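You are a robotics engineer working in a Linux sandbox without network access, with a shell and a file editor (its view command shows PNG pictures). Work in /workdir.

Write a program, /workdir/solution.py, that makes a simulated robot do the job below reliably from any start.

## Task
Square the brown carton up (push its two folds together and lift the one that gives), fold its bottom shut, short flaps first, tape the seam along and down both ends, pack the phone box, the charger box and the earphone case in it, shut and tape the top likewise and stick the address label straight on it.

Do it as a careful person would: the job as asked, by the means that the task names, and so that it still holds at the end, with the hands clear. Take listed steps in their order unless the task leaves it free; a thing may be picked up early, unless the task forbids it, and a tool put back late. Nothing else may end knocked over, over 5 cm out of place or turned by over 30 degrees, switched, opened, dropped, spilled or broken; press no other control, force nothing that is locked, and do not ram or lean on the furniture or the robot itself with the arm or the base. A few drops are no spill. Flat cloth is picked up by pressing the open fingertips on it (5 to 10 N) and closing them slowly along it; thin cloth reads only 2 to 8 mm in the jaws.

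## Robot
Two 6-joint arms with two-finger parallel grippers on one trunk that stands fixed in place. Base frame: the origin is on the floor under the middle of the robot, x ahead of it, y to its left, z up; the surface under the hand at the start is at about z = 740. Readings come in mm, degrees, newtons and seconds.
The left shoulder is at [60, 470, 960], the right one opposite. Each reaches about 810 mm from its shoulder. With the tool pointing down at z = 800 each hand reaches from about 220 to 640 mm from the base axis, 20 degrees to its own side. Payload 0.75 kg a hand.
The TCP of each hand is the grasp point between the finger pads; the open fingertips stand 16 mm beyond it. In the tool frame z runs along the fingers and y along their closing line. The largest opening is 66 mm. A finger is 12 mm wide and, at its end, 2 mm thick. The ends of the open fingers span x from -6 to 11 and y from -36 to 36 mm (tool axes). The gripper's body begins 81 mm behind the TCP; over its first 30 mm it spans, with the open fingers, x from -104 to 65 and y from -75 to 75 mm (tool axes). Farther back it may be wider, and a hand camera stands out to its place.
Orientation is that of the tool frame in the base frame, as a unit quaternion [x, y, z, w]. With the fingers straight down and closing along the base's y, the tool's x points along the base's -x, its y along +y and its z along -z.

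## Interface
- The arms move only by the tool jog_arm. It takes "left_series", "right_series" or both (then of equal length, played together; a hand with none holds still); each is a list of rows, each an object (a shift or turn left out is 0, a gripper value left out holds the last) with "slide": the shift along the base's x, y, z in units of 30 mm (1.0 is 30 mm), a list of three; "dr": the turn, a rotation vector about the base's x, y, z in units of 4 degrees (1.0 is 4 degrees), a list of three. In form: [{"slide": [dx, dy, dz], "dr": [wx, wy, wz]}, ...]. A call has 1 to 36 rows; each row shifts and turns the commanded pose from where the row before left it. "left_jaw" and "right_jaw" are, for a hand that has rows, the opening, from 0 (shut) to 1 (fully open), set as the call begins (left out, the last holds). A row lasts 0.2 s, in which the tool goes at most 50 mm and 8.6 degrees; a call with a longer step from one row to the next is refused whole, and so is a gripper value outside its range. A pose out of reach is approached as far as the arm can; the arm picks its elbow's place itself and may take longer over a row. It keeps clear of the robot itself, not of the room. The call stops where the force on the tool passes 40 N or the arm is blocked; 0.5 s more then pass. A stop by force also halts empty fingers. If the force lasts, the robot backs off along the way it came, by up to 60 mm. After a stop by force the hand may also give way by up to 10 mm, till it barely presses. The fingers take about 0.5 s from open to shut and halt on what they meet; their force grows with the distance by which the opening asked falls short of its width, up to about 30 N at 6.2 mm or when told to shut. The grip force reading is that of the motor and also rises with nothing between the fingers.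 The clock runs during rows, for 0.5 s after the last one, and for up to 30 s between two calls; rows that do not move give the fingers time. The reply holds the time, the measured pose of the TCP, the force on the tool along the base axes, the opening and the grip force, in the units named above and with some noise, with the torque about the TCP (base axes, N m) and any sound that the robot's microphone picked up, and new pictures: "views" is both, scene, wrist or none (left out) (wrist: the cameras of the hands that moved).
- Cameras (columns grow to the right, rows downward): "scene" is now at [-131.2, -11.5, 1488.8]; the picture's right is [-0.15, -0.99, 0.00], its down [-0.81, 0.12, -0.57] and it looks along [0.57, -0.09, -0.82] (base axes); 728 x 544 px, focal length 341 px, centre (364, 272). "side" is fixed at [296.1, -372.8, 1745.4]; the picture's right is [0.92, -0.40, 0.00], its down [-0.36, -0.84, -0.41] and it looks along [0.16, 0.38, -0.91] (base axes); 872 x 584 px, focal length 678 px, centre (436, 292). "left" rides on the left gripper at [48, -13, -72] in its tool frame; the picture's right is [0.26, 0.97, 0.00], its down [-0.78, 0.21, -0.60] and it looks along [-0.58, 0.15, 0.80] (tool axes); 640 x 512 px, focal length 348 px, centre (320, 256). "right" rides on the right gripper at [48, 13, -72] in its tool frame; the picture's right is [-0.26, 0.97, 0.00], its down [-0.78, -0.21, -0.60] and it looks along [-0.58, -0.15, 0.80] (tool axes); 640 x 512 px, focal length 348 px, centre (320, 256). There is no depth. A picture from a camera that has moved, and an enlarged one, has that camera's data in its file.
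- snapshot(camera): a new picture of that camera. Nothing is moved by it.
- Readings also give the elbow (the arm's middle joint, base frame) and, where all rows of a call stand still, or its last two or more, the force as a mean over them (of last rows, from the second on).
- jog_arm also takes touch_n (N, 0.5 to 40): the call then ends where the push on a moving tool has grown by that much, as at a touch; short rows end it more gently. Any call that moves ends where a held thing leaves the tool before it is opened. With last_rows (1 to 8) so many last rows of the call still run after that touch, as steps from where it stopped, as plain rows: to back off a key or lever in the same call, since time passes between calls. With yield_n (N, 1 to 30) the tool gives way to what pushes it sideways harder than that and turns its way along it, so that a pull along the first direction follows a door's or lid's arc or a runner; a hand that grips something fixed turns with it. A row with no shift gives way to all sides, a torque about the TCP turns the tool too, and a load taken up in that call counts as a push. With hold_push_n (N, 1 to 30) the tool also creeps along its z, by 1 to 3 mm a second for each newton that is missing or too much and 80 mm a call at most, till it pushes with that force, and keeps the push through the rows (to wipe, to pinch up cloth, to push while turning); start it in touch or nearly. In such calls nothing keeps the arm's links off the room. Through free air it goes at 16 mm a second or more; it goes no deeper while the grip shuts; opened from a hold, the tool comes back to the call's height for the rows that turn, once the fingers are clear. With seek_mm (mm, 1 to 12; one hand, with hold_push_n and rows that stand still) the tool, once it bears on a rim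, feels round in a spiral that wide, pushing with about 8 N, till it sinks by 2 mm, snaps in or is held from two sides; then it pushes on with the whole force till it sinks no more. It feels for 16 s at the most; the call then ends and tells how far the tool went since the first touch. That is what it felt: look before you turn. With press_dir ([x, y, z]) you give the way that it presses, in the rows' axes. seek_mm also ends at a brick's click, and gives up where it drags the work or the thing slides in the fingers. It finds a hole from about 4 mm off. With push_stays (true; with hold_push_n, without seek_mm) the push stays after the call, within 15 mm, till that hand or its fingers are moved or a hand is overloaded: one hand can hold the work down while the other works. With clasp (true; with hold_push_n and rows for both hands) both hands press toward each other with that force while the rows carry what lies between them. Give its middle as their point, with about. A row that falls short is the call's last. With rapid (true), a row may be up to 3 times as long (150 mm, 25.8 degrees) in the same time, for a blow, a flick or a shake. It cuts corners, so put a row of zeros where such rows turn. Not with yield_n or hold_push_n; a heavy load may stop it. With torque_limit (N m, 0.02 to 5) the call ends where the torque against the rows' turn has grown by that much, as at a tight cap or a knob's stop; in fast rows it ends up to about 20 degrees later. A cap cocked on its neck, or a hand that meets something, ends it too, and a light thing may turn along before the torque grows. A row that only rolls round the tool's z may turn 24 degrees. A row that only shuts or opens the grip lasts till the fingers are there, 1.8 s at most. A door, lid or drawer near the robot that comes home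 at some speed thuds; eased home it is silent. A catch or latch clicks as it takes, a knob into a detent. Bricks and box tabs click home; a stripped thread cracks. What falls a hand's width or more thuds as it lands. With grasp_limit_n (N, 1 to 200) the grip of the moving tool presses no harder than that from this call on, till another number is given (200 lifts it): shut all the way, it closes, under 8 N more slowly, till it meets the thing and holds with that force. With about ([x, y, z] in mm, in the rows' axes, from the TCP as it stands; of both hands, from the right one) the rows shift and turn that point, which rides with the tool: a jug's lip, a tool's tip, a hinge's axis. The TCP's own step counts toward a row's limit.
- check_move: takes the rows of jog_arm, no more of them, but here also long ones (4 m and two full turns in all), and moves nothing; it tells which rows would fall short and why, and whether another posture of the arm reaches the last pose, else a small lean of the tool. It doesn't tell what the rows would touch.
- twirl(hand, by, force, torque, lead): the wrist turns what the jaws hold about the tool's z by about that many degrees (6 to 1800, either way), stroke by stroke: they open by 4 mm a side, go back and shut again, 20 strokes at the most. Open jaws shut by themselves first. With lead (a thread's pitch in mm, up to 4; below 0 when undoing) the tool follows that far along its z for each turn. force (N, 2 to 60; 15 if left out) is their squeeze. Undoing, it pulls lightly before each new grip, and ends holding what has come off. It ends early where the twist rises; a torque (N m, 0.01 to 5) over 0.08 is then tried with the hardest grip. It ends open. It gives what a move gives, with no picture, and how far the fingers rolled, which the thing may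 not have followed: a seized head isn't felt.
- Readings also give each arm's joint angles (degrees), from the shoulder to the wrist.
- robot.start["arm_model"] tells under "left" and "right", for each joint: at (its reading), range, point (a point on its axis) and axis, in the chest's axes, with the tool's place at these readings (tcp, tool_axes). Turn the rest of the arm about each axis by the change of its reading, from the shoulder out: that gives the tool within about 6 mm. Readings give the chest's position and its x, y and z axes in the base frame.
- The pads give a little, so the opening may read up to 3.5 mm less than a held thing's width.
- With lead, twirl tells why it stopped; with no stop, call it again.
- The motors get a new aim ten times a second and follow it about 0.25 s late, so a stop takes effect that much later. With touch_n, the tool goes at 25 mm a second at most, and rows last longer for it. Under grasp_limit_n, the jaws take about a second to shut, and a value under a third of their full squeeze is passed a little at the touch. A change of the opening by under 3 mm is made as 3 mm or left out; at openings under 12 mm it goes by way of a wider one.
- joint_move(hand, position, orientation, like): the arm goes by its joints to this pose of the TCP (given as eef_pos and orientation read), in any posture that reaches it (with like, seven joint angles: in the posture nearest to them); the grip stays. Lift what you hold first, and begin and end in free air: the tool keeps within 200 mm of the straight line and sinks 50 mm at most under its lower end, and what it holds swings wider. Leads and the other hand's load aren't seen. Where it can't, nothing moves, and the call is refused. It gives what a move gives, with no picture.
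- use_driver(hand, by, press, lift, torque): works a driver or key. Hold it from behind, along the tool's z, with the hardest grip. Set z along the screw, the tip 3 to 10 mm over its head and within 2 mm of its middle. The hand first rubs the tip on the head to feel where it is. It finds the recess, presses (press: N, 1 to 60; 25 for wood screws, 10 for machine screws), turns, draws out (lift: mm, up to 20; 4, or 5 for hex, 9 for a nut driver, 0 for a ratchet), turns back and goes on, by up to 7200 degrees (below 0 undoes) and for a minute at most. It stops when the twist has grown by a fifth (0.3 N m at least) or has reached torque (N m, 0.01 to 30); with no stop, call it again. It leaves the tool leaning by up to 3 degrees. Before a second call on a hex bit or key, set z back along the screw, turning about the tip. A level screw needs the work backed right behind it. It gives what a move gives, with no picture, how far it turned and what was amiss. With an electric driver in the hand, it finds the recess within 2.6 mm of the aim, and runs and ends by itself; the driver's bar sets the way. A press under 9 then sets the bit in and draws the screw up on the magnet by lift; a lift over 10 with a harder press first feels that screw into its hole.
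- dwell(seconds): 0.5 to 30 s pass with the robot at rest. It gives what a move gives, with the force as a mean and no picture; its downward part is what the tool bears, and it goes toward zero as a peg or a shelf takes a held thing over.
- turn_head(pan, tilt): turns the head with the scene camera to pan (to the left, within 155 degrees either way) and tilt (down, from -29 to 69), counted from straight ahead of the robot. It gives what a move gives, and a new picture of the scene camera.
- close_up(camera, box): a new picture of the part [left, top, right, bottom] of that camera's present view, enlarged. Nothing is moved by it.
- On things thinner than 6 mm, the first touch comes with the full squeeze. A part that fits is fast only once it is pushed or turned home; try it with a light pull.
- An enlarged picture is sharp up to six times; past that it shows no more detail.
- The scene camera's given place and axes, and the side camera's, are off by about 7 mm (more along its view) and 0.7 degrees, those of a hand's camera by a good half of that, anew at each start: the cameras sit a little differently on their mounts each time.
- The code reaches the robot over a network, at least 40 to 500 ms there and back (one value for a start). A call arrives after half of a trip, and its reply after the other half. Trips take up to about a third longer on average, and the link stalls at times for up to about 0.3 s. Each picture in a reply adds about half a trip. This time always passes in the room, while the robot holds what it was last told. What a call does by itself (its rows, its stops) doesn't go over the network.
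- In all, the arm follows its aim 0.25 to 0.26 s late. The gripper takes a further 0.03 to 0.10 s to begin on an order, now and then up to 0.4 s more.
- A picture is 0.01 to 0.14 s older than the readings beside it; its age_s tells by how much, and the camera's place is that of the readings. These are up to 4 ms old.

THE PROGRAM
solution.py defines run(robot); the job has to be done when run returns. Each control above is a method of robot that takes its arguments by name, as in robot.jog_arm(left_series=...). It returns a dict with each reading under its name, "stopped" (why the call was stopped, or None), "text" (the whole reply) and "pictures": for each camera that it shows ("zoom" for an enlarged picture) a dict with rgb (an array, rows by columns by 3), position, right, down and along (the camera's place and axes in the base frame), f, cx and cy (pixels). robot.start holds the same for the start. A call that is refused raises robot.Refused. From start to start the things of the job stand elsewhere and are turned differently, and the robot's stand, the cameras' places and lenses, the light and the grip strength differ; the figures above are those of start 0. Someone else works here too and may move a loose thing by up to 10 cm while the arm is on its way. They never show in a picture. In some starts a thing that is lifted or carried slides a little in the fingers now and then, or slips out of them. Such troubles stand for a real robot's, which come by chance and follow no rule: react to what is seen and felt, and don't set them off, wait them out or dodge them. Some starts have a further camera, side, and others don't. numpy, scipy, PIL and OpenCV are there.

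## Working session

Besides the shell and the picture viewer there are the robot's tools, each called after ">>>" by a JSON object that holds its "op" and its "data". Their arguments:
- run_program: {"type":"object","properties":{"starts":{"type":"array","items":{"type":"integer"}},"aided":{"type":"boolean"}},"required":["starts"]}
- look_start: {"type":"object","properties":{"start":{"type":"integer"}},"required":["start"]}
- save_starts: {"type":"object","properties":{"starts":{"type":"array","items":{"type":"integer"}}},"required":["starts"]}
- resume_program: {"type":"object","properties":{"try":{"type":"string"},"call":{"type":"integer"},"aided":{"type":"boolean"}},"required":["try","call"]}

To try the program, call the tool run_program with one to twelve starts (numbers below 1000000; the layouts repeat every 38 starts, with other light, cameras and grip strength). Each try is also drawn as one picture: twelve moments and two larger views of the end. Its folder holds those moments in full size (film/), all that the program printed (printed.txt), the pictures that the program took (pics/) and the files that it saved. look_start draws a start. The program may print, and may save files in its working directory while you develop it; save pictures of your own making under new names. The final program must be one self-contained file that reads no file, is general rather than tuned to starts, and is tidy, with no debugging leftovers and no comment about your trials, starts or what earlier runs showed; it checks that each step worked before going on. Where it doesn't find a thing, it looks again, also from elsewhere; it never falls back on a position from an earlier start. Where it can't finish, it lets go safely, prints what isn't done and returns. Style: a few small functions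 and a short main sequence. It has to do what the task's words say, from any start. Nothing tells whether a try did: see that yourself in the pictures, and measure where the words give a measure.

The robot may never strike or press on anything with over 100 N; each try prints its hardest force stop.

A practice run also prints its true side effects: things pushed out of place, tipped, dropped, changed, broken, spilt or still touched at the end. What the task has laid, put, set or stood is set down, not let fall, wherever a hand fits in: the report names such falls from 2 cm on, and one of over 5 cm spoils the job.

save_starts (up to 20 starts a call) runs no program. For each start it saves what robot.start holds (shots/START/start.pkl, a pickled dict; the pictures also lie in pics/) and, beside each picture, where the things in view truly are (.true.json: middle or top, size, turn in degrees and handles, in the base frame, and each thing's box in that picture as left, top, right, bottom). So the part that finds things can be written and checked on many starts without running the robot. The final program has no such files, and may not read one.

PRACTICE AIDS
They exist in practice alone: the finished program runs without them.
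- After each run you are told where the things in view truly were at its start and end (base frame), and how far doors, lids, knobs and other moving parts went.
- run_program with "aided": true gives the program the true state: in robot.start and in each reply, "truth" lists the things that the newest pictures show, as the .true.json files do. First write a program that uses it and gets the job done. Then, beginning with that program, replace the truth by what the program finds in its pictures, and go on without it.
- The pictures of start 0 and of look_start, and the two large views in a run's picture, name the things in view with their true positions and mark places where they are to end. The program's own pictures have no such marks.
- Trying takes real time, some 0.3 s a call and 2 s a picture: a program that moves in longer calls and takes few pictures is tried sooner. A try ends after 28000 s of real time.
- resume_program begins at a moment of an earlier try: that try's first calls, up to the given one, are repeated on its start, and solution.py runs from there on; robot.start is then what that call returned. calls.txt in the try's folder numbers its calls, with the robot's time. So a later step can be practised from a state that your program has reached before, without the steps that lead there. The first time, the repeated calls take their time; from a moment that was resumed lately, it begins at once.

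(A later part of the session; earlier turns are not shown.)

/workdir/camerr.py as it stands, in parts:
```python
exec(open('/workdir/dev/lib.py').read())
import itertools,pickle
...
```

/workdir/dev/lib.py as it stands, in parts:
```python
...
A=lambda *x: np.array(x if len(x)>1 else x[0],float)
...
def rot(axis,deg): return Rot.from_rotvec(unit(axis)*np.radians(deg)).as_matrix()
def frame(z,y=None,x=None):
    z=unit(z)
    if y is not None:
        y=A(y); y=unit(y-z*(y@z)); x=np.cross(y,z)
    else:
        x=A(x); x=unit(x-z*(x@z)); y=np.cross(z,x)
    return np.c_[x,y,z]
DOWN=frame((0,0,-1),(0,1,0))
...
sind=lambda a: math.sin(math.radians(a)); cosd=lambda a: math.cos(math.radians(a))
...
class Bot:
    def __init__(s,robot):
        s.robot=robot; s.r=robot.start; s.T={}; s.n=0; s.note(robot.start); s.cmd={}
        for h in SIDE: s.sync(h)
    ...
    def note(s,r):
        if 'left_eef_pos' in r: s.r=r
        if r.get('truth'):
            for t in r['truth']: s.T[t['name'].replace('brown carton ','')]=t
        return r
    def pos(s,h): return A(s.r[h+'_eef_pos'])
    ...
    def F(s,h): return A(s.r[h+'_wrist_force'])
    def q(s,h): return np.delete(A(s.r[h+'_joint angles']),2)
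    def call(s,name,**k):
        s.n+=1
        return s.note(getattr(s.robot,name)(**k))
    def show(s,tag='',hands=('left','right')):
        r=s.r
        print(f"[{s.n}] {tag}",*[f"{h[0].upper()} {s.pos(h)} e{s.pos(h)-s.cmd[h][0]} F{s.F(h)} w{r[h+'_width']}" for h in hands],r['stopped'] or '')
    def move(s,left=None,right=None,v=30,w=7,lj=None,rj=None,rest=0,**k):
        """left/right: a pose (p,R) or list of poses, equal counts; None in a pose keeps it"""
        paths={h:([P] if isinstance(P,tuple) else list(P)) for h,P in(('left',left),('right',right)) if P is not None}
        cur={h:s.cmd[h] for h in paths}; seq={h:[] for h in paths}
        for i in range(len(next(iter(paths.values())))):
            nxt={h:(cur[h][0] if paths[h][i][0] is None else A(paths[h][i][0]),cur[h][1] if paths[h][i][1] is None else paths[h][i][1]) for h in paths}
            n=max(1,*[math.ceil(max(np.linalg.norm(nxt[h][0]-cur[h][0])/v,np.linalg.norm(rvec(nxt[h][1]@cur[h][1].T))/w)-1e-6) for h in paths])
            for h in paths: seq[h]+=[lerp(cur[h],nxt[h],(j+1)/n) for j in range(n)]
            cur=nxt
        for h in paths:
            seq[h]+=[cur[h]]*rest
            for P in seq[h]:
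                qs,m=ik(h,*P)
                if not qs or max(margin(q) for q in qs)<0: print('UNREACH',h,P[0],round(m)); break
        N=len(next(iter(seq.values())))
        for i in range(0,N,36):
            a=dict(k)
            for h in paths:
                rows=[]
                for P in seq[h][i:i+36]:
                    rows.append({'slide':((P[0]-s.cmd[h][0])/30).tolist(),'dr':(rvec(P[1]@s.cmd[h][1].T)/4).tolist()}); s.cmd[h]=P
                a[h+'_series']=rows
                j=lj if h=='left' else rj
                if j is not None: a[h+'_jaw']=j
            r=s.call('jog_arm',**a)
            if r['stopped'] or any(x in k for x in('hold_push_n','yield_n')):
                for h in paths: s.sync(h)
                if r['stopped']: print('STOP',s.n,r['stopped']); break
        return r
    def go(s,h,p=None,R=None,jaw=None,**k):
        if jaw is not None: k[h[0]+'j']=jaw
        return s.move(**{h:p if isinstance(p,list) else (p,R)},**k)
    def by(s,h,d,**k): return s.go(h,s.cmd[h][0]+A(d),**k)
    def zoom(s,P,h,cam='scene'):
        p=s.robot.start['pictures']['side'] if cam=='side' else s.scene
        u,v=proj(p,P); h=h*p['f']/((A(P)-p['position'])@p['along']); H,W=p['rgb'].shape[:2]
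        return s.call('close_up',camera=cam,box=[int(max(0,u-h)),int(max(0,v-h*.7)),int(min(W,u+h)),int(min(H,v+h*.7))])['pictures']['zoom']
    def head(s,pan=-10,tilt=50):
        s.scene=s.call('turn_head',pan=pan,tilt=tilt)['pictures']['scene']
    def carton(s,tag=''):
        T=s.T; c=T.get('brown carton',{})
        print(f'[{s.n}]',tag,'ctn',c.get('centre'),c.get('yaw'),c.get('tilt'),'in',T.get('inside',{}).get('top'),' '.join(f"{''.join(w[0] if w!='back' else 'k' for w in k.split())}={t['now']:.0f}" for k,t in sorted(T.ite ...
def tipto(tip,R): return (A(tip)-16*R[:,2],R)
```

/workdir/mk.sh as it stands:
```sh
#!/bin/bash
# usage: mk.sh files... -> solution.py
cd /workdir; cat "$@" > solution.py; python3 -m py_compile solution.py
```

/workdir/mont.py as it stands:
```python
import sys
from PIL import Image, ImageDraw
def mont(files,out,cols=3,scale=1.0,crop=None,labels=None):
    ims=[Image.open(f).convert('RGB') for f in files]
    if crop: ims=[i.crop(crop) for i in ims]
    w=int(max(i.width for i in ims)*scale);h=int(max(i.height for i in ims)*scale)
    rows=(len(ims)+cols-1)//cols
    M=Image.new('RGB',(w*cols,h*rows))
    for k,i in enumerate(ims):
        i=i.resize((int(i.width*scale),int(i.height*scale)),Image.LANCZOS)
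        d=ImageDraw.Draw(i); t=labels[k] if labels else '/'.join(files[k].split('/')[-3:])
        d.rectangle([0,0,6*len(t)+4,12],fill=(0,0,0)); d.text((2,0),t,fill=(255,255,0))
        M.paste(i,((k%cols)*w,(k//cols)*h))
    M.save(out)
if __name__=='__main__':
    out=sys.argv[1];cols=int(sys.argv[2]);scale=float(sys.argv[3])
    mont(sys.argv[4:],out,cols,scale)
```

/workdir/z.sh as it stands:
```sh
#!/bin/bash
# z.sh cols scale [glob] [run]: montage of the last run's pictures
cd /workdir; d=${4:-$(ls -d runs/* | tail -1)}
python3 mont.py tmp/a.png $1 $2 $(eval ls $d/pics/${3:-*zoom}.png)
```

View /workdir/tmp/a.png

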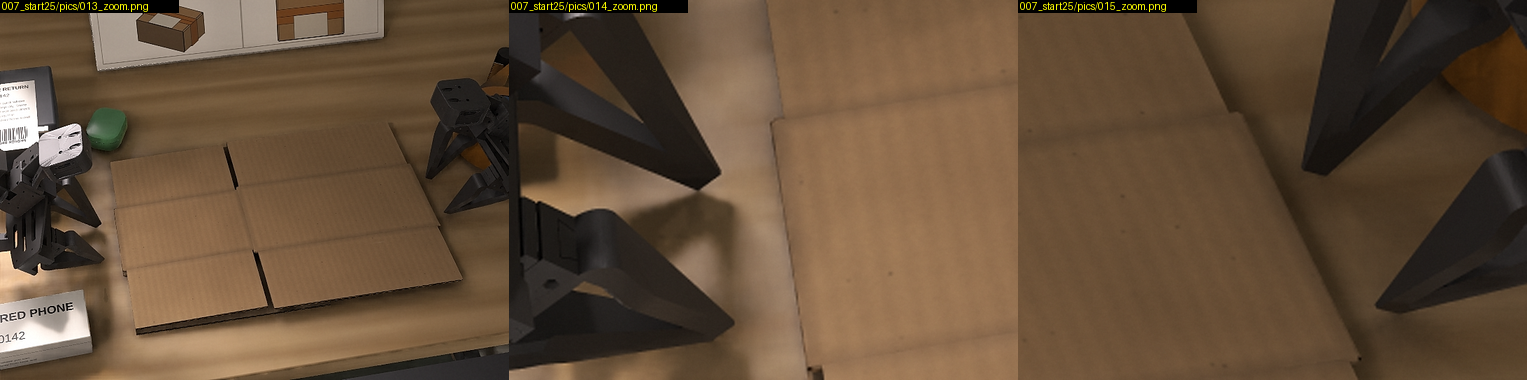

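```bash
cd /workdir; python3 - <<'E'
s=open('dev/lib.py').read()
s=s.replace("    def by(s,h,d,**k)","""    def settle(s,left=None,right=None,tol=1.5,n=3,**k):
        goal={h:P for h,P in(('left',left),('right',right)) if P is not None}
        for i in range(n):
            fix={h:(s.cmd[h][0]+P[0]-s.pos(h),None) for h,P in goal.items() if np.linalg.norm(P[0]-s.pos(h))>tol}
            if not fix: break
            s.move(**fix,**k)
    def reach(s,left=None,right=None,**k):
        s.move(left=left,right=right,**k)
        last=lambda P: P[-1] if isinstance(P,list) else P
        s.settle(left=last(left),right=last(right))
    def by(s,h,d,**k)""")
open('dev/lib.py','w').write(s)
E
cat > dev/e2.py <<'E'
def run(robot):
    b=Bot(robot)
    RL=frame((0,-1,-1.1),x=(0,1,-1))
    RR=frame((0,0.5,-1),x=(0,-1,0))
    b.move(left=tipto((430,-15,860),RL),right=tipto((430,-425,860),RR),lj=0.8,rj=0.8)
    b.head(-10,50)
    b.reach(left=(A(430,-5,762),RL),right=(A(430,-430,757.5),RR)); b.show()
    b.move(left=(b.cmd['left'][0]+(0,-18,-2),None),right=(b.cmd['right'][0]+(0,18,-1),None),v=4,rest=1); b.show()
    b.zoom((430,-200,780),300); b.carton()
    p0=b.cmd['right'][0]+(0,6,0)
    for a in (2,8,15,30,45,60,75,90):
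        b.go('right',p0+(0,150*(1-cosd(a)),150*(sind(a)-sind(2))),v=8); b.show(str(a))
        b.zoom((430,-200,780),300); b.carton()
E
./mk.sh dev/lib.py dev/e2.py
```

```text
(no output)
```

>>> {"op": "run_program", "data": {"starts": [25], "aided": true}}

```text
start 25: the program ran to its end; ended at 31 s after 24 calls; force stops 0; side effects: post carton right is still touched; post carton back is still touched; post carton left is still touched; picture: runs/008_start25/film.png
truly, at the start (base frame, mm): brown carton middle [430.0, -145.0, 742.0], turned -90.0 degrees; phone box middle [320.0, 80.0, 757.0], turned -88.0 degrees; brown carton inside top [388.0, -145.0, 818.0], turned -90.0 degrees; charger box middle [396.0, 152.0, 757.0], turned 4.0 degrees; earphone case middle [604.0, -40.0, 752.0], turned -114.0 degrees; address label middle [585.0, 80.0, 815.0], turned -90.0 degrees; brown carton back wall middle [430.0, -295.0, 751.0], turned to 178.0 degrees (shut 90.0, open 0.0); brown carton back top flap middle [516.0, -295.0, 751.0], turned to 0.0 degrees (shut 90.0, open 0.0); brown carton back bottom flap middle [344.0, -295.0, 751.0], turned to 0.0 degrees (shut 90.0, open 0.0); brown carton front top flap middle [516.0, -145.0, 742.0], turned to 0.0 degrees (shut 90.0, open 0.0); brown carton left wall middle [430.0, -110.0, 748.0], turned to 2.0 degrees (shut 90.0, open 0.0); brown carton left top flap middle [512.0, -110.0, 748.0], turned to 0.0 degrees (shut 90.0, open 0.0); brown carton front bottom flap middle [344.0, -145.0, 742.0], turned to 0.0 degrees (shut 90.0, open 0.0); brown carton left bottom flap middle [348.0, -110.0, 748.0], turned to 0.0 degrees (shut 90.0, open 0.0); blue tape gun middle [464.0, -543.0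, 769.0], turned 5.0 degrees; yellow test lead middle [325.0, 336.0, 743.0]
truly, at the end (base frame, mm): brown carton middle [430.0, -143.0, 742.0], turned -92.0 degrees; phone box middle [320.0, 80.0, 757.0], turned -88.0 degrees; brown carton inside top [388.0, -141.0, 819.0], turned -92.0 degrees; charger box middle [396.0, 152.0, 757.0], turned 4.0 degrees; earphone case middle [604.0, -40.0, 752.0], turned -114.0 degrees; address label middle [585.0, 80.0, 815.0], turned -90.0 degrees; brown carton left wall middle [434.0, -33.0, 819.0], turned to 88.5 degrees (shut 90.0, open 0.0); brown carton right wall middle [425.0, -257.0, 819.0], turned to 88.5 degrees (shut 90.0, open 0.0); brown carton left top flap middle [517.0, -37.0, 819.0], turned to 0.0 degrees (shut 90.0, open 0.0); brown carton left bottom flap middle [352.0, -30.0, 819.0], turned to 0.0 degrees (shut 90.0, open 0.0); brown carton right top flap middle [507.0, -260.0, 819.0], turned to -0.0 degrees (shut 90.0, open 0.0); brown carton back wall middle [429.0, -147.0, 895.0], turned to 91.5 degrees (shut 90.0, open 0.0); brown carton right bottom flap middle [343.0, -253.0, 818.0], turned to -0.0 degrees (shut 90.0, open 0.0); brown carton back top flap middle [516.0, -151.0, 896.0], turned to 0.0 degrees (shut 90.0, open 0.0); brown carton front top flap middle [516.0, -147.0, 742.0], turned to 0.0 degrees (shut 90.0, open 0.0); brown carton front bottom flap middle [344.0, -139.0, 742.0], turned to 0.1 degrees (shut 90.0, open 0.0)
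truly, parts that move: brown carton back wall turns from 90 (shut) to 0 (open) degrees: 178 at the start, 91.5 to 178 on the way, 91.5 at the end; brown carton back top flap turns from 90 (shut) to 0 (open) degrees: 0 at the start, 0 to 0 on the way, 0 at the end; brown carton back bottom flap turns from 90 (shut) to 0 (open) degrees: 0 at the start, 0 to 0 on the way, 0 at the end; brown carton front top flap turns from 90 (shut) to 0 (open) degrees: 0 at the start, 0 to 0 on the way, 0 at the end; brown carton left wall turns from 90 (shut) to 0 (open) degrees: 2 at the start, 2 to 88.5 on the way, 88.5 at the end; brown carton left top flap turns from 90 (shut) to 0 (open) degrees: 0 at the start, 0 to 0 on the way, 0 at the end; brown carton front bottom flap turns from 90 (shut) to 0 (open) degrees: 0 at the start, 0 to 0.1 on the way, 0.1 at the end; brown carton left bottom flap turns from 90 (shut) to 0 (open) degrees: 0 at the start, 0 to 0 on the way, 0 at the end
 1.7  7.2 -1.8] F[-0.5  2.6  4.4] w52.8 R [ 430.1 -429.2  757.1] e[-6.5  5.3  4. ] F[-9.3  2.9  8.4] w52.5 
[7]  L [433.3 -21.6 761.7] e[3.1 8.1 0.4] F[-8.4  7.9  4.2] w52.8 R [ 433.9 -430.9  757.2] e[ -2.7 -14.4   5.1] F[-3.1 -8.9 13.3] w51.4 
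[8]  ctn [430.0, -145.0, 742.0] -90.0 0 in [388.0, -145.0, 818.0] kbf=0 ktf=0 kw=178 fbf=0 ftf=0 lbf=0 ltf=0 lw=2 rbf=-0
[9] 2 L [433.3 -21.8 761.6] e[3.1 7.9 0.3] F[-6.9  8.8  4. ] w52.8 R [ 434.2 -430.4  757.3] e[ -2.4 -20.    5.2] F[ -6.3 -11.2  14.5] w51.1 
[10]  ctn [430.0, -145.0, 742.0] -90.0 0 in [388.0, -145.0, 818.0] kbf=0 ktf=0 kw=178 fbf=0 ftf=0 lbf=0 ltf=0 lw=2 rbf=-0
[11] 8 L [433.8 -21.7 761.9] e[3.6 8.  0.6] F[-5.5  8.1  6.2] w52.8 R [ 433.2 -416.4  762.6] e[-3.4 -7.4 -5.1] F[ 3.6 -3.6 -8.1] w52.8 
[12]  ctn [430.0, -144.0, 742.0] -90.0 0 in [388.0, -144.0, 819.0] kbf=0 ktf=0 kw=178 fbf=0 ftf=0 lbf=0 ltf=0 lw=2 rbf=-0
[13] 15 L [434.  -21.6 761.9] e[3.8 8.1 0.6] F[-5.7  9.   5.7] w52.8 R [ 434.4 -415.4  780.4] e[ -2.2 -10.   -5.3] F[ 4.7 -4.1 -7.6] w52.8 
[14]  ctn [431.0, -144.0, 747.0] -90.0 3 in [389.0, -140.0, 824.0] kbf=0 ktf=0 kw=178 fbf=0 ftf=0 lbf=0 ltf=0 lw=2 rbf=-0
[15] 30 L [434.5 -21.1 761.8] e[4.3 8.6 0.5] F[-6.2  8.   6.8] w52.5 R [ 435.9 -409.5  817.2] e[ -0.7 -19.1  -4.7] F[ 4.2 -8.9 -6.7] w52.8 
[16]  ctn [431.0, -143.0, 758.0] -90.0 9 in [389.0, -132.0, 834.0] kbf=0 ktf=0 kw=178 fbf=0 ftf=0 lbf=0 ltf=0 lw=2 rbf=-0
[17] 45 L [436.9 -18.7 761.6] e[ 6.7 11.   0.3] F[-4.4  9.5  7.2] w52.5 R [ 440.  -399.6  845.6] e[  3.4 -33.   -7.3] F[  0.9 -13.3  -3.1] w53.2 
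[18]  ctn [430.0, -138.0, 767.0] -92.0 13 in [388.0, -119.0, 842.0] kbf=0 ktf=0 kw=178 fbf=0 ftf=0 lbf=0 ltf=0 lw=2 rbf=-0
[19] 60 L [438.8 -17.4 761.8] e[ 8.6 12.3  0.5] F[-3.   9.2  6.8] w53.2 R [ 440.  -353.5  872.9] e[  3.4 -18.   -3.9] F[ 0.3 -6.6 -0.7] w52.8 
[20]  ctn [430.0, -142.0, 742.0] -92.0 0 in [388.0, -140.0, 818.0] kbf=0 ktf=0 kw=127 fbf=0 ftf=0 lbf=0 ltf=0 lw=53 rbf=-0
[21] 75 L [439.4 -17.  761.8] e[ 9.2 12.7  0.5] F[-2.7  8.   7. ] w52.8 R [ 442.5 -315.   895. ] e[  5.9 -15.7   3.2] F[ 1.  -7.1  7.2] w52.8 
[22]  ctn [430.0, -142.0, 742.0] -92.0 0 in [388.0, -141.0, 818.0] kbf=0 ktf=0 kw=110 fbf=0 ftf=0 lbf=0 ltf=0 lw=70 rbf=-0 rtf=-0 rw=70
[23] 90 L [440.7 -16.  761.5] e[10.5 13.7  0.2] F[-1.6  6.9  6.8] w52.8 R [ 443.2 -268.8  905.4] e[ 6.6 -8.3  8.5] F[-2.5 -4.3 10.5] w52.5 
[24]  ctn [430.0, -143.0, 742.0] -92.0 0 in [388.0, -141.0, 819.0] kbf=0 ktf=0 kw=92 fbf=0 ftf=0 lbf=0 ltf=0 lw=88 rbf=-0 rtf=-0 rw=88
```

```bash
cd /workdir; ./z.sh 3 0.6
```

```text
(no output)
```

View /workdir/tmp/a.png

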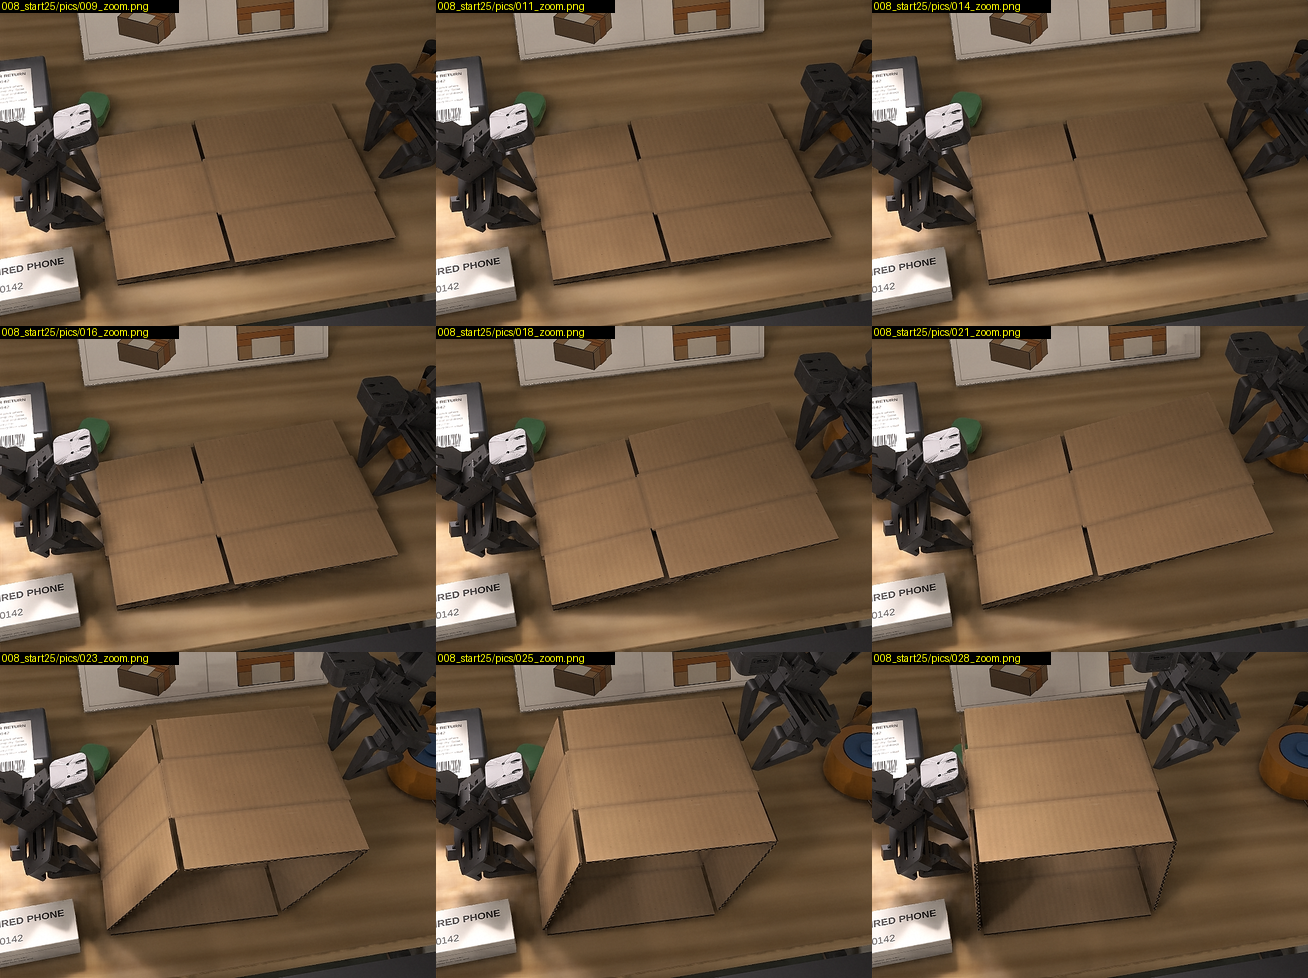

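```bash
cd /workdir; cat > dev/wrap.py <<'E'
import pickle,base64,traceback
def run(robot):
    b=Bot(robot); log={}
    if STATE:
        st=pickle.loads(base64.b64decode(STATE)); b.__dict__.update(st)
    call=b.call
    def logged(name,**k):
        log[b.n]=pickle.dumps({a:v for a,v in b.__dict__.items() if a not in('robot','r','call','scene','cmd')}|{'cmd':getattr(b,'cmd0',b.cmd)})
        r=call(name,**k); return r
    b.log=None
    def snap():
        log[b.n]=pickle.dumps({a:({k:x for k,x in v.items() if k!='rgb'} if a in('scene','side') else v) for a,v in b.__dict__.items() if a not in('robot','r','snap')})
    b.snap=snap
    try: main(b)
    except Exception: traceback.print_exc(file=__import__('sys').stdout)
    snap()
    pickle.dump(log,open('state.pkl','wb'))
E
python3 - <<'E'
s=open('dev/lib.py').read()
s=s.replace("        s.n+=1\n        return s.note(getattr(s.robot,name)(**k))","""        if name!='jog_arm': s.snap()
        s.n+=1
        return s.note(getattr(s.robot,name)(**k))""")
s=s.replace("            a=dict(k)\n","            a=dict(k); s.snap()\n")
s=s.replace("s.T={}; s.n=0;","s.T={}; s.n=0; s.side=robot.start['pictures'].get('side'); s.scene=robot.start['pictures'].get('scene');")
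s=s.replace("p=s.robot.start['pictures']['side'] if cam=='side' else s.scene","p=s.side if cam=='side' else s.scene")
s=s.replace("H,W=p['rgb'].shape[:2]","H,W=2*p['cy'],2*p['cx']")
open('dev/lib.py','w').write(s)
s=open('dev/wrap.py').read()
i=s.index('    call=b.call'); j=s.index('    def snap')
open('dev/wrap.py','w').write(s[:i]+s[j:])
E
cat > mk.py <<'E'
#!/usr/bin/env python3
# mk.py [run:call] files...
import sys,pickle,base64,glob,py_compile,os
os.chdir('/workdir'); a=sys.argv[1:]; st=''
if ':' in a[0]:
    r,c=a.pop(0).split(':'); d=glob.glob(f'runs/{int(r):03d}_*')[0]
    log=pickle.load(open(d+'/state.pkl','rb')); c=int(c) if c else max(log)
    st=base64.b64encode(log[c]).decode(); print(d,c)
open('solution.py','w').write(''.join(open(f).read()+'\n' for f in a)+f'STATE={st!r}\n'+open('dev/wrap.py').read())
py_compile.compile('solution.py',doraise=True)
E
chmod +x mk.py
cat > dev/e3.py <<'E'
def main(b):
    RL=frame((0,-1,-1.1),x=(0,1,-1))
    RR=frame((0,0.5,-1),x=(0,-1,0))
    b.move(left=tipto((430,-15,860),RL),right=tipto((430,-425,860),RR),lj=0.8,rj=0.8)
    b.head(-10,50)
    b.reach(left=(A(430,-5,762),RL),right=(A(430,-430,759),RR)); b.show()
    b.move(left=(b.cmd['left'][0]+(0,-22,-2),None),right=(b.cmd['right'][0]+(0,18,0),None),v=4,rest=1); b.show()
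    p0=b.cmd['right'][0]+(0,6,0)
    arc=lambda a:(p0+(0,150*(1-cosd(a)),140*(sind(a)-sind(2))),RR)
    b.go('right',[arc(a) for a in range(5,91,5)],v=12); b.show()
    b.zoom((430,-200,780),300); b.carton()
    for a in (90,100,110,120):
        b.go('right',*arc(a),v=8); b.show(str(a)); b.carton()
        b.go('right',arc(a)[0]+(0,-70,10),v=8); b.carton('released')
        b.call('dwell',seconds=10); b.carton('later')
        b.go('right',arc(a)[0]+(0,-20,0),v=8)
    b.zoom((430,-200,780),300); b.carton()
E
./mk.py dev/lib.py dev/e3.py
```

```text
(no output)
```

>>> {"op": "run_program", "data": {"starts": [25], "aided": true}}

```text
start 25: the program ran to its end; ended at 92 s after 26 calls; force stops 1, the hardest at 40 N; side effects: post carton right is still touched; post label is still touched; post carton back is still touched; post carton left is still touched; picture: runs/009_start25/film.png
truly, at the start (base frame, mm): brown carton middle [430.0, -145.0, 742.0], turned -90.0 degrees; phone box middle [320.0, 80.0, 757.0], turned -88.0 degrees; brown carton inside top [388.0, -145.0, 818.0], turned -90.0 degrees; charger box middle [396.0, 152.0, 757.0], turned 4.0 degrees; earphone case middle [604.0, -40.0, 752.0], turned -114.0 degrees; address label middle [585.0, 80.0, 815.0], turned -90.0 degrees; brown carton back wall middle [430.0, -295.0, 751.0], turned to 178.0 degrees (shut 90.0, open 0.0); brown carton back top flap middle [516.0, -295.0, 751.0], turned to 0.0 degrees (shut 90.0, open 0.0); brown carton back bottom flap middle [344.0, -295.0, 751.0], turned to 0.0 degrees (shut 90.0, open 0.0); brown carton front top flap middle [516.0, -145.0, 742.0], turned to 0.0 degrees (shut 90.0, open 0.0); brown carton left wall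 middle [430.0, -110.0, 748.0], turned to 2.0 degrees (shut 90.0, open 0.0); brown carton left top flap middle [512.0, -110.0, 748.0], turned to 0.0 degrees (shut 90.0, open 0.0); brown carton front bottom flap middle [344.0, -145.0, 742.0], turned to 0.0 degrees (shut 90.0, open 0.0); brown carton left bottom flap middle [348.0, -110.0, 748.0], turned to 0.0 degrees (shut 90.0, open 0.0); blue tape gun middle [464.0, -543.0, 769.0], turned 5.0 degrees; yellow test lead middle [325.0, 336.0, 743.0]
truly, at the end (base frame, mm): brown carton middle [424.0, -151.0, 742.0], turned -89.0 degrees; phone box middle [320.0, 80.0, 757.0], turned -88.0 degrees; brown carton inside top [383.0, -152.0, 819.0], turned -89.0 degrees; charger box middle [396.0, 152.0, 757.0], turned 4.0 degrees; earphone case middle [604.0, -40.0, 752.0], turned -114.0 degrees; address label middle [585.0, 80.0, 815.0], turned -90.0 degrees; brown carton left wall middle [422.0, -7.0, 811.0], turned to 115.5 degrees (shut 90.0, open 0.0); brown carton right wall middle [426.0, -230.0, 812.0], turned to 115.5 degrees (shut 90.0, open 0.0); brown carton left top flap middle [505.0, -6.0, 810.0], turned to 0.4 degrees (shut 90.0, open 0.0); brown carton right top flap middle [509.0, -229.0, 812.0], turned to -0.4 degrees (shut 90.0, open 0.0); brown carton right bottom flap middle [344.0, -232.0, 813.0], turned to -0.0 degrees (shut 90.0, open 0.0); brown carton left bottom flap middle [340.0, -9.0, 811.0], turned to -0.0 degrees (shut 90.0, open 0.0); brown carton back wall middle [424.0, -86.0, 881.0], turned to 64.5 degrees (shut 90.0, open 0.0); brown carton front top flap middle [511.0, -149.0, 742.0], turned to 1.1 degrees (shut 90.0, open 0.0); brown carton back top flap middle [510.0, -85.0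, 880.0], turned to 0.0 degrees (shut 90.0, open 0.0); brown carton back bottom flap middle [338.0, -88.0, 882.0], turned to 0.0 degrees (shut 90.0, open 0.0)
truly, parts that move: brown carton back wall turns from 90 (shut) to 0 (open) degrees: 178 at the start, 47.4 to 178 on the way, 64.5 at the end; brown carton back top flap turns from 90 (shut) to 0 (open) degrees: 0 at the start, 0 to 0 on the way, 0 at the end; brown carton back bottom flap turns from 90 (shut) to 0 (open) degrees: 0 at the start, 0 to 0 on the way, 0 at the end; brown carton front top flap turns from 90 (shut) to 0 (open) degrees: 0 at the start, 0 to 5.3 on the way, 1.1 at the end; brown carton left wall turns from 90 (shut) to 0 (open) degrees: 2 at the start, 2 to 132.6 on the way, 115.5 at the end; brown carton left top flap turns from 90 (shut) to 0 (open) degrees: 0 at the start, 0 to 0.4 on the way, 0.4 at the end; brown carton front bottom flap turns from 90 (shut) to 0 (open) degrees: 0 at the start, 0 to 0.2 on the way, 0.2 at the end; brown carton left bottom flap turns from 90 (shut) to 0 (open) degrees: 0 at the start, 0 to 0 on the way, -0 at the end
 ktf=0 kw=89 fbf=0 ftf=0 lbf=0 ltf=0 lw=91 rbf=-0 rtf=-0 rw=91
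[11] released ctn [425.0, -154.0, 742.0] -93.0 0 in [383.0, -151.0, 819.0] kbf=0 ktf=0 kw=111 fbf=0 ftf=0 lbf=0 ltf=0 lw=69 rbf=-0 rtf=-0 rw=69
[12] later ctn [424.0, -155.0, 742.0] -93.0 0 in [382.0, -152.0, 819.0] kbf=0 ktf=0 kw=111 fbf=0 ftf=0 lbf=0 ltf=0 lw=69 rbf=-0 rtf=-0 rw=69
[14] 100 L [447.6 -17.4 763.5] e[18.  15.9  3.1] F[-4.2 14.7  7.3] w52.8 R [ 451.3 -265.1  902.7] e[ 16.5 -32.3  15.4] F[-14.1 -20.9  19.8] w52.1 
[14]  ctn [424.0, -155.0, 746.0] -93.0 5 in [389.0, -153.0, 826.0] kbf=0 ktf=0 kw=85 fbf=0 ftf=5 lbf=0 ltf=0 lw=95 rbf=-0 rtf=0 rw=95
[15] released ctn [423.0, -155.0, 743.0] -92.0 2 in [384.0, -153.0, 822.0] kbf=0 ktf=0 kw=101 fbf=0 ftf=2 lbf=0 ltf=0 lw=79 rbf=-0 rtf=0 rw=79
[16] later ctn [423.0, -155.0, 743.0] -92.0 1 in [383.0, -153.0, 821.0] kbf=0 ktf=0 kw=101 fbf=0 ftf=1 lbf=0 ltf=0 lw=79 rbf=-0 rtf=0 rw=79
STOP 18 stopped in row 6 (right hand): the force on the tool passed its limit at 40 N (the readings are from after the stop); the commanded pose is now the measured one
[18] 110 L [455.1 -11.4 763.9] e[25.5 21.9  3.5] F[-0.8  1.4  1.2] w52.8 R [ 453.4 -259.4  902.7] e[0. 0. 0.] F[0.  0.4 0.3] w52.8 stopped in row 6 (right hand): the force on the tool passed its limit at 40 N (the readings are from after the stop); the commanded pose is now the measured one
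[18]  ctn [428.0, -152.0, 746.0] -93.0 5 in [393.0, -150.0, 826.0] kbf=0 ktf=0 kw=84 fbf=0 ftf=5 lbf=0 ltf=0 lw=96 rbf=-0 rtf=0 rw=96
[19] released ctn [428.0, -152.0, 742.0] -93.0 0 in [386.0, -150.0, 819.0] kbf=0 ktf=0 kw=91 fbf=0 ftf=2 lbf=0 ltf=0 lw=89 rbf=-0 rtf=0 rw=89
[20] later ctn [428.0, -152.0, 742.0] -93.0 0 in [386.0, -150.0, 819.0] kbf=0 ktf=0 kw=91 fbf=0 ftf=2 lbf=0 ltf=0 lw=89 rbf=-0 rtf=0 rw=89
[22] 120 L [456.6  -9.6 764. ] e[27.  23.7  3.6] F[-2.2  4.6  0.2] w52.8 R [ 446.7 -207.2  873.3] e[ 11.9 -23.4   2.6] F[ -8.4 -13.2   4.2] w50.0 
[22]  ctn [425.0, -177.0, 751.0] -92.0 4 in [385.0, -181.0, 829.0] kbf=0 ktf=0 kw=47 fbf=0 ftf=2 lbf=-0 ltf=0 lw=133 rbf=-0 rtf=-0 rw=133
[23] released ctn [420.0, -180.0, 742.0] -94.0 0 in [378.0, -177.0, 818.0] kbf=0 ktf=0 kw=66 fbf=0 ftf=1 lbf=-0 ltf=0 lw=114 rbf=-0 rtf=-0 rw=114
[24] later ctn [420.0, -180.0, 742.0] -94.0 0 in [378.0, -177.0, 818.0] kbf=0 ktf=0 kw=67 fbf=0 ftf=1 lbf=-0 ltf=0 lw=113 rbf=-0 rtf=-0 rw=113
[26]  ctn [424.0, -151.0, 742.0] -89.0 0 in [383.0, -152.0, 819.0] kbf=0 ktf=0 kw=64 fbf=0 ftf=1 lbf=-0 ltf=0 lw=116 rbf=-0 rtf=-0 rw=116
```

```bash
cd /workdir
cat > dev/e4.py <<'E'
def gun(b,tag=''):
    t=b.T['blue tape gun']; R=b.R('right'); p=b.pos('right')
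    print(f'[{b.n}]',tag,'gun',t['centre'],t['yaw'],t['tilt'],'in tool: c',R.T@(A(t['centre'])-p),'h',R.T@(A(t['handles'][0])-p),'F',b.F('right'),'T',b.r['right_wrist_torque'],'w',b.r['right_width'],b.r['right_grip_force'],'e',p-b.cmd['right'][0])
def main(b):
    b.head(-25,45)
    t=b.T['blue tape gun']; u=rot(Z,t['yaw'])@X; v=np.cross(Z,u); a=30
    R=frame(-Z*cosd(a)+u*sind(a),y=v); P=A(t['handles'][0])+u*35-Z*3
    b.go('left',(300,300,1050),DOWN)
    b.go('right',P-R[:,2]*120,R,jaw=1); b.call('snapshot',camera='right')
    b.reach(right=(P,R),v=15); gun(b,'open'); b.call('snapshot',camera='right')
    b.by('right',(0,0,0),jaw=0,rest=5); gun(b,'shut'); b.call('snapshot',camera='right')
    b.by('right',(0,0,60),v=8,rest=2); gun(b,'lift'); b.call('snapshot',camera='right')
    b.zoom((464,-543,820),200)
    b.by('right',(0,100,150),v=15,rest=2); gun(b,'lift')
    G=np.c_[u,v,Z]; Rg=G.T@R
    G2=np.c_[-Z,X,np.cross(-Z,X)]
    b.go('right',(520,-330,1020),G2@Rg,v=15,w=5,rest=2); gun(b,'up'); b.call('snapshot',camera='right')
    b.zoom((500,-330,900),260); b.zoom((500,-330,900),260,'side')
    print(b.q('right'))
E
./mk.py dev/lib.py dev/e4.py
```

```text
(no output)
```

>>> {"op": "run_program", "data": {"starts": [25], "aided": true}}

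```text
start 25: the program ran to its end; ended at 34 s after 19 calls; force stops 0; side effects: post gun is still touched; picture: runs/010_start25/film.png
truly, at the start (base frame, mm): brown carton middle [430.0, -145.0, 742.0], turned -90.0 degrees; phone box middle [320.0, 80.0, 757.0], turned -88.0 degrees; brown carton inside top [388.0, -145.0, 818.0], turned -90.0 degrees; charger box middle [396.0, 152.0, 757.0], turned 4.0 degrees; earphone case middle [604.0, -40.0, 752.0], turned -114.0 degrees; address label middle [585.0, 80.0, 815.0], turned -90.0 degrees; brown carton back wall middle [430.0, -295.0, 751.0], turned to 178.0 degrees (shut 90.0, open 0.0); brown carton back top flap middle [516.0, -295.0, 751.0], turned to 0.0 degrees (shut 90.0, open 0.0); brown carton back bottom flap middle [344.0, -295.0, 751.0], turned to 0.0 degrees (shut 90.0, open 0.0); brown carton front top flap middle [516.0, -145.0, 742.0], turned to 0.0 degrees (shut 90.0, open 0.0); brown carton left wall middle [430.0, -110.0, 748.0], turned to 2.0 degrees (shut 90.0, open 0.0); brown carton left top flap middle [512.0, -110.0, 748.0], turned to 0.0 degrees (shut 90.0, open 0.0); brown carton front bottom flap middle [344.0, -145.0, 742.0], turned to 0.0 degrees (shut 90.0, open 0.0); brown carton left bottom flap middle [348.0, -110.0, 748.0], turned to 0.0 degrees (shut 90.0, open 0.0); blue tape gun middle [464.0, -543.0, 769.0], turned 5.0 degrees; yellow test lead middle [325.0, 336.0, 743.0]
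truly, at the end (base frame, mm): brown carton middle [430.0, -145.0, 742.0], turned -90.0 degrees; phone box middle [320.0, 80.0, 757.0], turned -88.0 degrees; brown carton inside top [388.0, -145.0, 818.0], turned -90.0 degrees; charger box middle [396.0, 152.0, 757.0], turned 4.0 degrees; earphone case middle [604.0, -40.0, 752.0], turned -114.0 degrees; address label middle [585.0, 80.0, 815.0], turned -90.0 degrees; blue tape gun middle [537.0, -326.0, 966.0], turned 85.0 degrees; brown carton back top flap middle [516.0, -295.0, 751.0], turned to 0.0 degrees (shut 90.0, open 0.0); brown carton back wall middle [430.0, -295.0, 751.0], turned to 178.0 degrees (shut 90.0, open 0.0); yellow test lead middle [325.0, 336.0, 743.0]; brown carton back bottom flap middle [344.0, -295.0, 751.0], turned to 0.0 degrees (shut 90.0, open 0.0); brown carton front top flap middle [516.0, -145.0, 742.0], turned to 0.0 degrees (shut 90.0, open 0.0); white test lead middle [430.0, 339.0, 742.0]; brown carton left top flap middle [512.0, -110.0, 748.0], turned to 0.0 degrees (shut 90.0, open 0.0); yellow banana plug middle [303.0, 483.0, 746.0], turned 0.0 degrees; yellow banana plug middle [347.0, 483.0, 746.0], turned 0.0 degrees
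truly, parts that move: brown carton back wall turns from 90 (shut) to 0 (open) degrees: 178 at the start, 178 to 178 on the way, 178 at the end; brown carton back top flap turns from 90 (shut) to 0 (open) degrees: 0 at the start, 0 to 0 on the way, 0 at the end; brown carton back bottom flap turns from 90 (shut) to 0 (open) degrees: 0 at the start, 0 to 0 on the way, 0 at the end; brown carton front top flap turns from 90 (shut) to 0 (open) degrees: 0 at the start, 0 to 0 on the way, 0 at the end; brown carton left wall turns from 90 (shut) to 0 (open) degrees: 2 at the start, 2 to 2 on the way, 2 at the end; brown carton left top flap turns from 90 (shut) to 0 (open) degrees: 0 at the start, 0 to 0 on the way, 0 at the end; brown carton front bottom flap turns from 90 (shut) to 0 (open) degrees: 0 at the start, 0 to 0 on the way, 0 at the end; brown carton left bottom flap turns from 90 (shut) to 0 (open) degrees: 0 at the start, 0 to 0 on the way, 0 at the end
[8] open gun [464.0, -543.0, 769.0] 5.0 0 in tool: c [-53.4  14.9  25.6] h [ 27.9  -1.3 -21.5] F [-0.7  0.3 -1.8] T [0.11, -0.07, -0.05] w 66.1 0.0 e [-5.5  4.2  0.1]
[10] shut gun [463.0, -541.0, 769.0] 5.0 0 in tool: c [-51.7  19.1  25.4] h [ 29.5   2.3 -21.6] F [ 0.2 -0.1 -0.1] T [0.11, -0.12, 0.03] w 22.0 31.8 e [-4.7  2.5  0.7]
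[12] lift gun [456.0, -534.0, 812.0] 9.0 8 in tool: c [-46.   22.9  31.4] h [ 27.6   0.4 -25.3] F [  4.   -0.4 -10.8] T [-0.31, 0.23, -0.15] w 21.7 31.6 e [-8.9  5.  -7.2]
[15] lift gun [455.0, -442.0, 952.0] 8.0 11 in tool: c [-40.8  19.9  33. ] h [ 30.3  -1.9 -26.4] F [  2.   -0.6 -10.2] T [-0.1, 0.08, 0.0] w 21.7 31.6 e [ -6.3   0.4 -12.3]
[16] up gun [536.0, -326.0, 966.0] 85.0 97 in tool: c [-40.2  20.1  30.6] h [ 31.4   0.  -29.4] F [-5.9  0.7 -2.5] T [-0.12, 0.15, 0.24] w 21.7 31.8 e [-3.  -0.7 -3.2]
[-3.7 23.5 83.7 58.2 84.9 74.3]
```

```bash
cd /workdir; ./z.sh 4 0.6 "{00[1-9],0[1-9]*}*_{right,zoom}" 2>/dev/null
```

```text
(no output)
```

View /workdir/tmp/a.png

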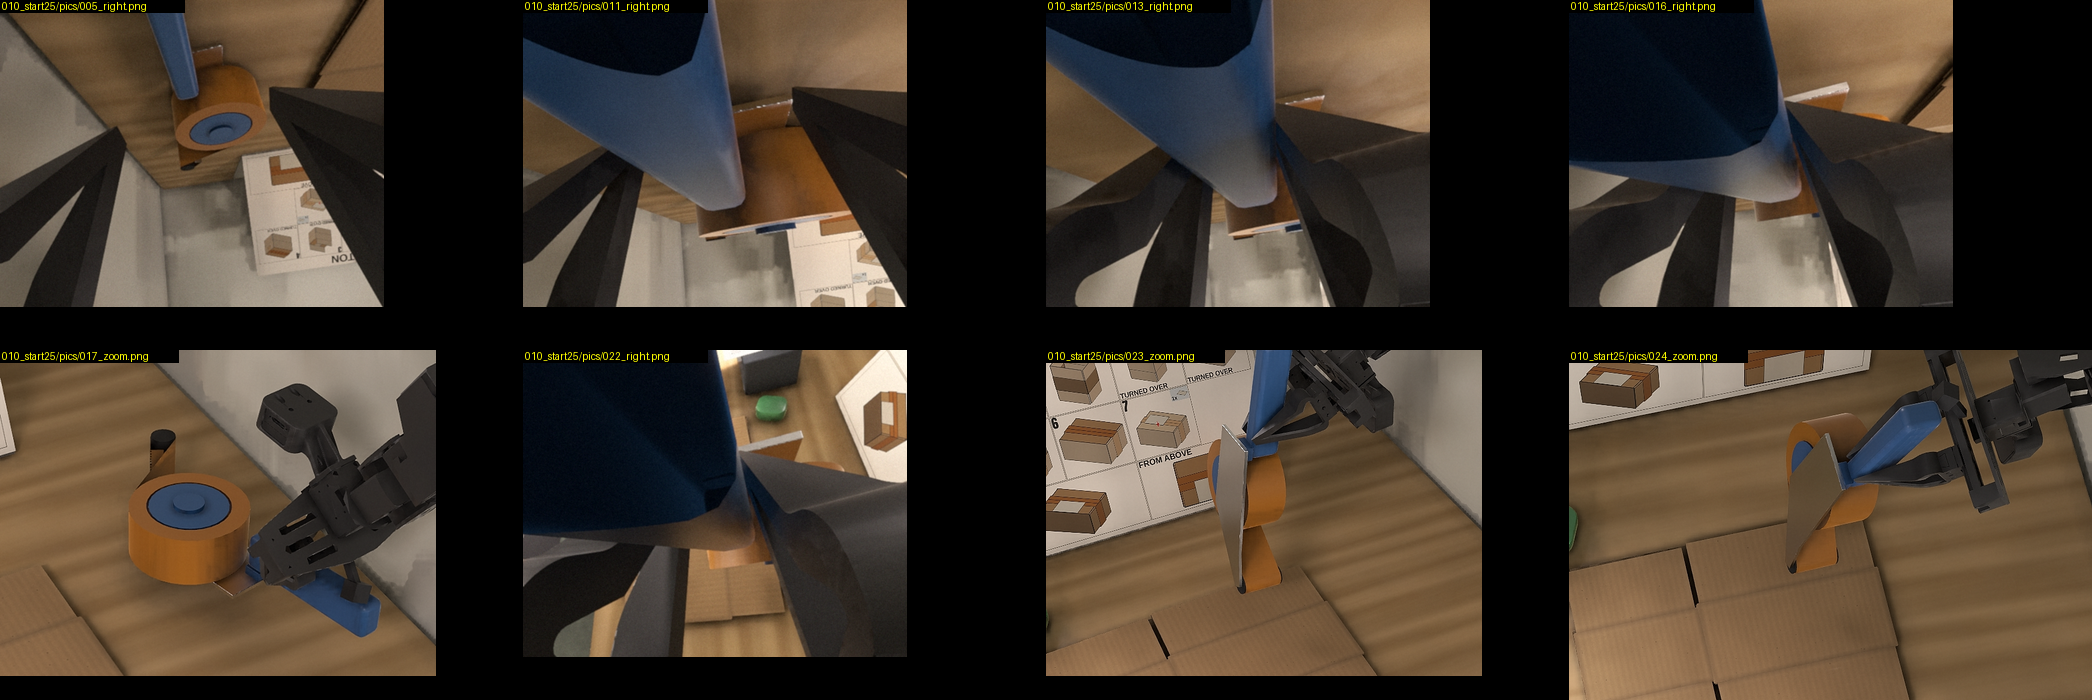

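```bash
cd /workdir; head -3 dev/e4.py > dev/g.py; cat > dev/e5.py <<'E'
def main(b):
    b.go('right',(540,-445,975),rest=1); gun(b)
    for i in range(7):
        b.by('right',(0,0,-7),v=4,rest=2); gun(b,'down')
    b.zoom((500,-445,800),140); b.zoom((500,-445,800),140,'side')
    for i in range(6):
        b.by('right',(-25,0,0),v=5,rest=2); gun(b,'drag')
    b.zoom((500,-445,800),140); b.zoom((500,-445,800),140,'side')
    for i in range(3):
        b.by('right',(0,0,15),v=5,rest=2); gun(b,'up')
    b.zoom((500,-445,800),140); b.zoom((500,-445,800),140,'side')
E
./mk.py 10: dev/lib.py dev/g.py dev/e5.py
```

```text
runs/010_start25 19
```

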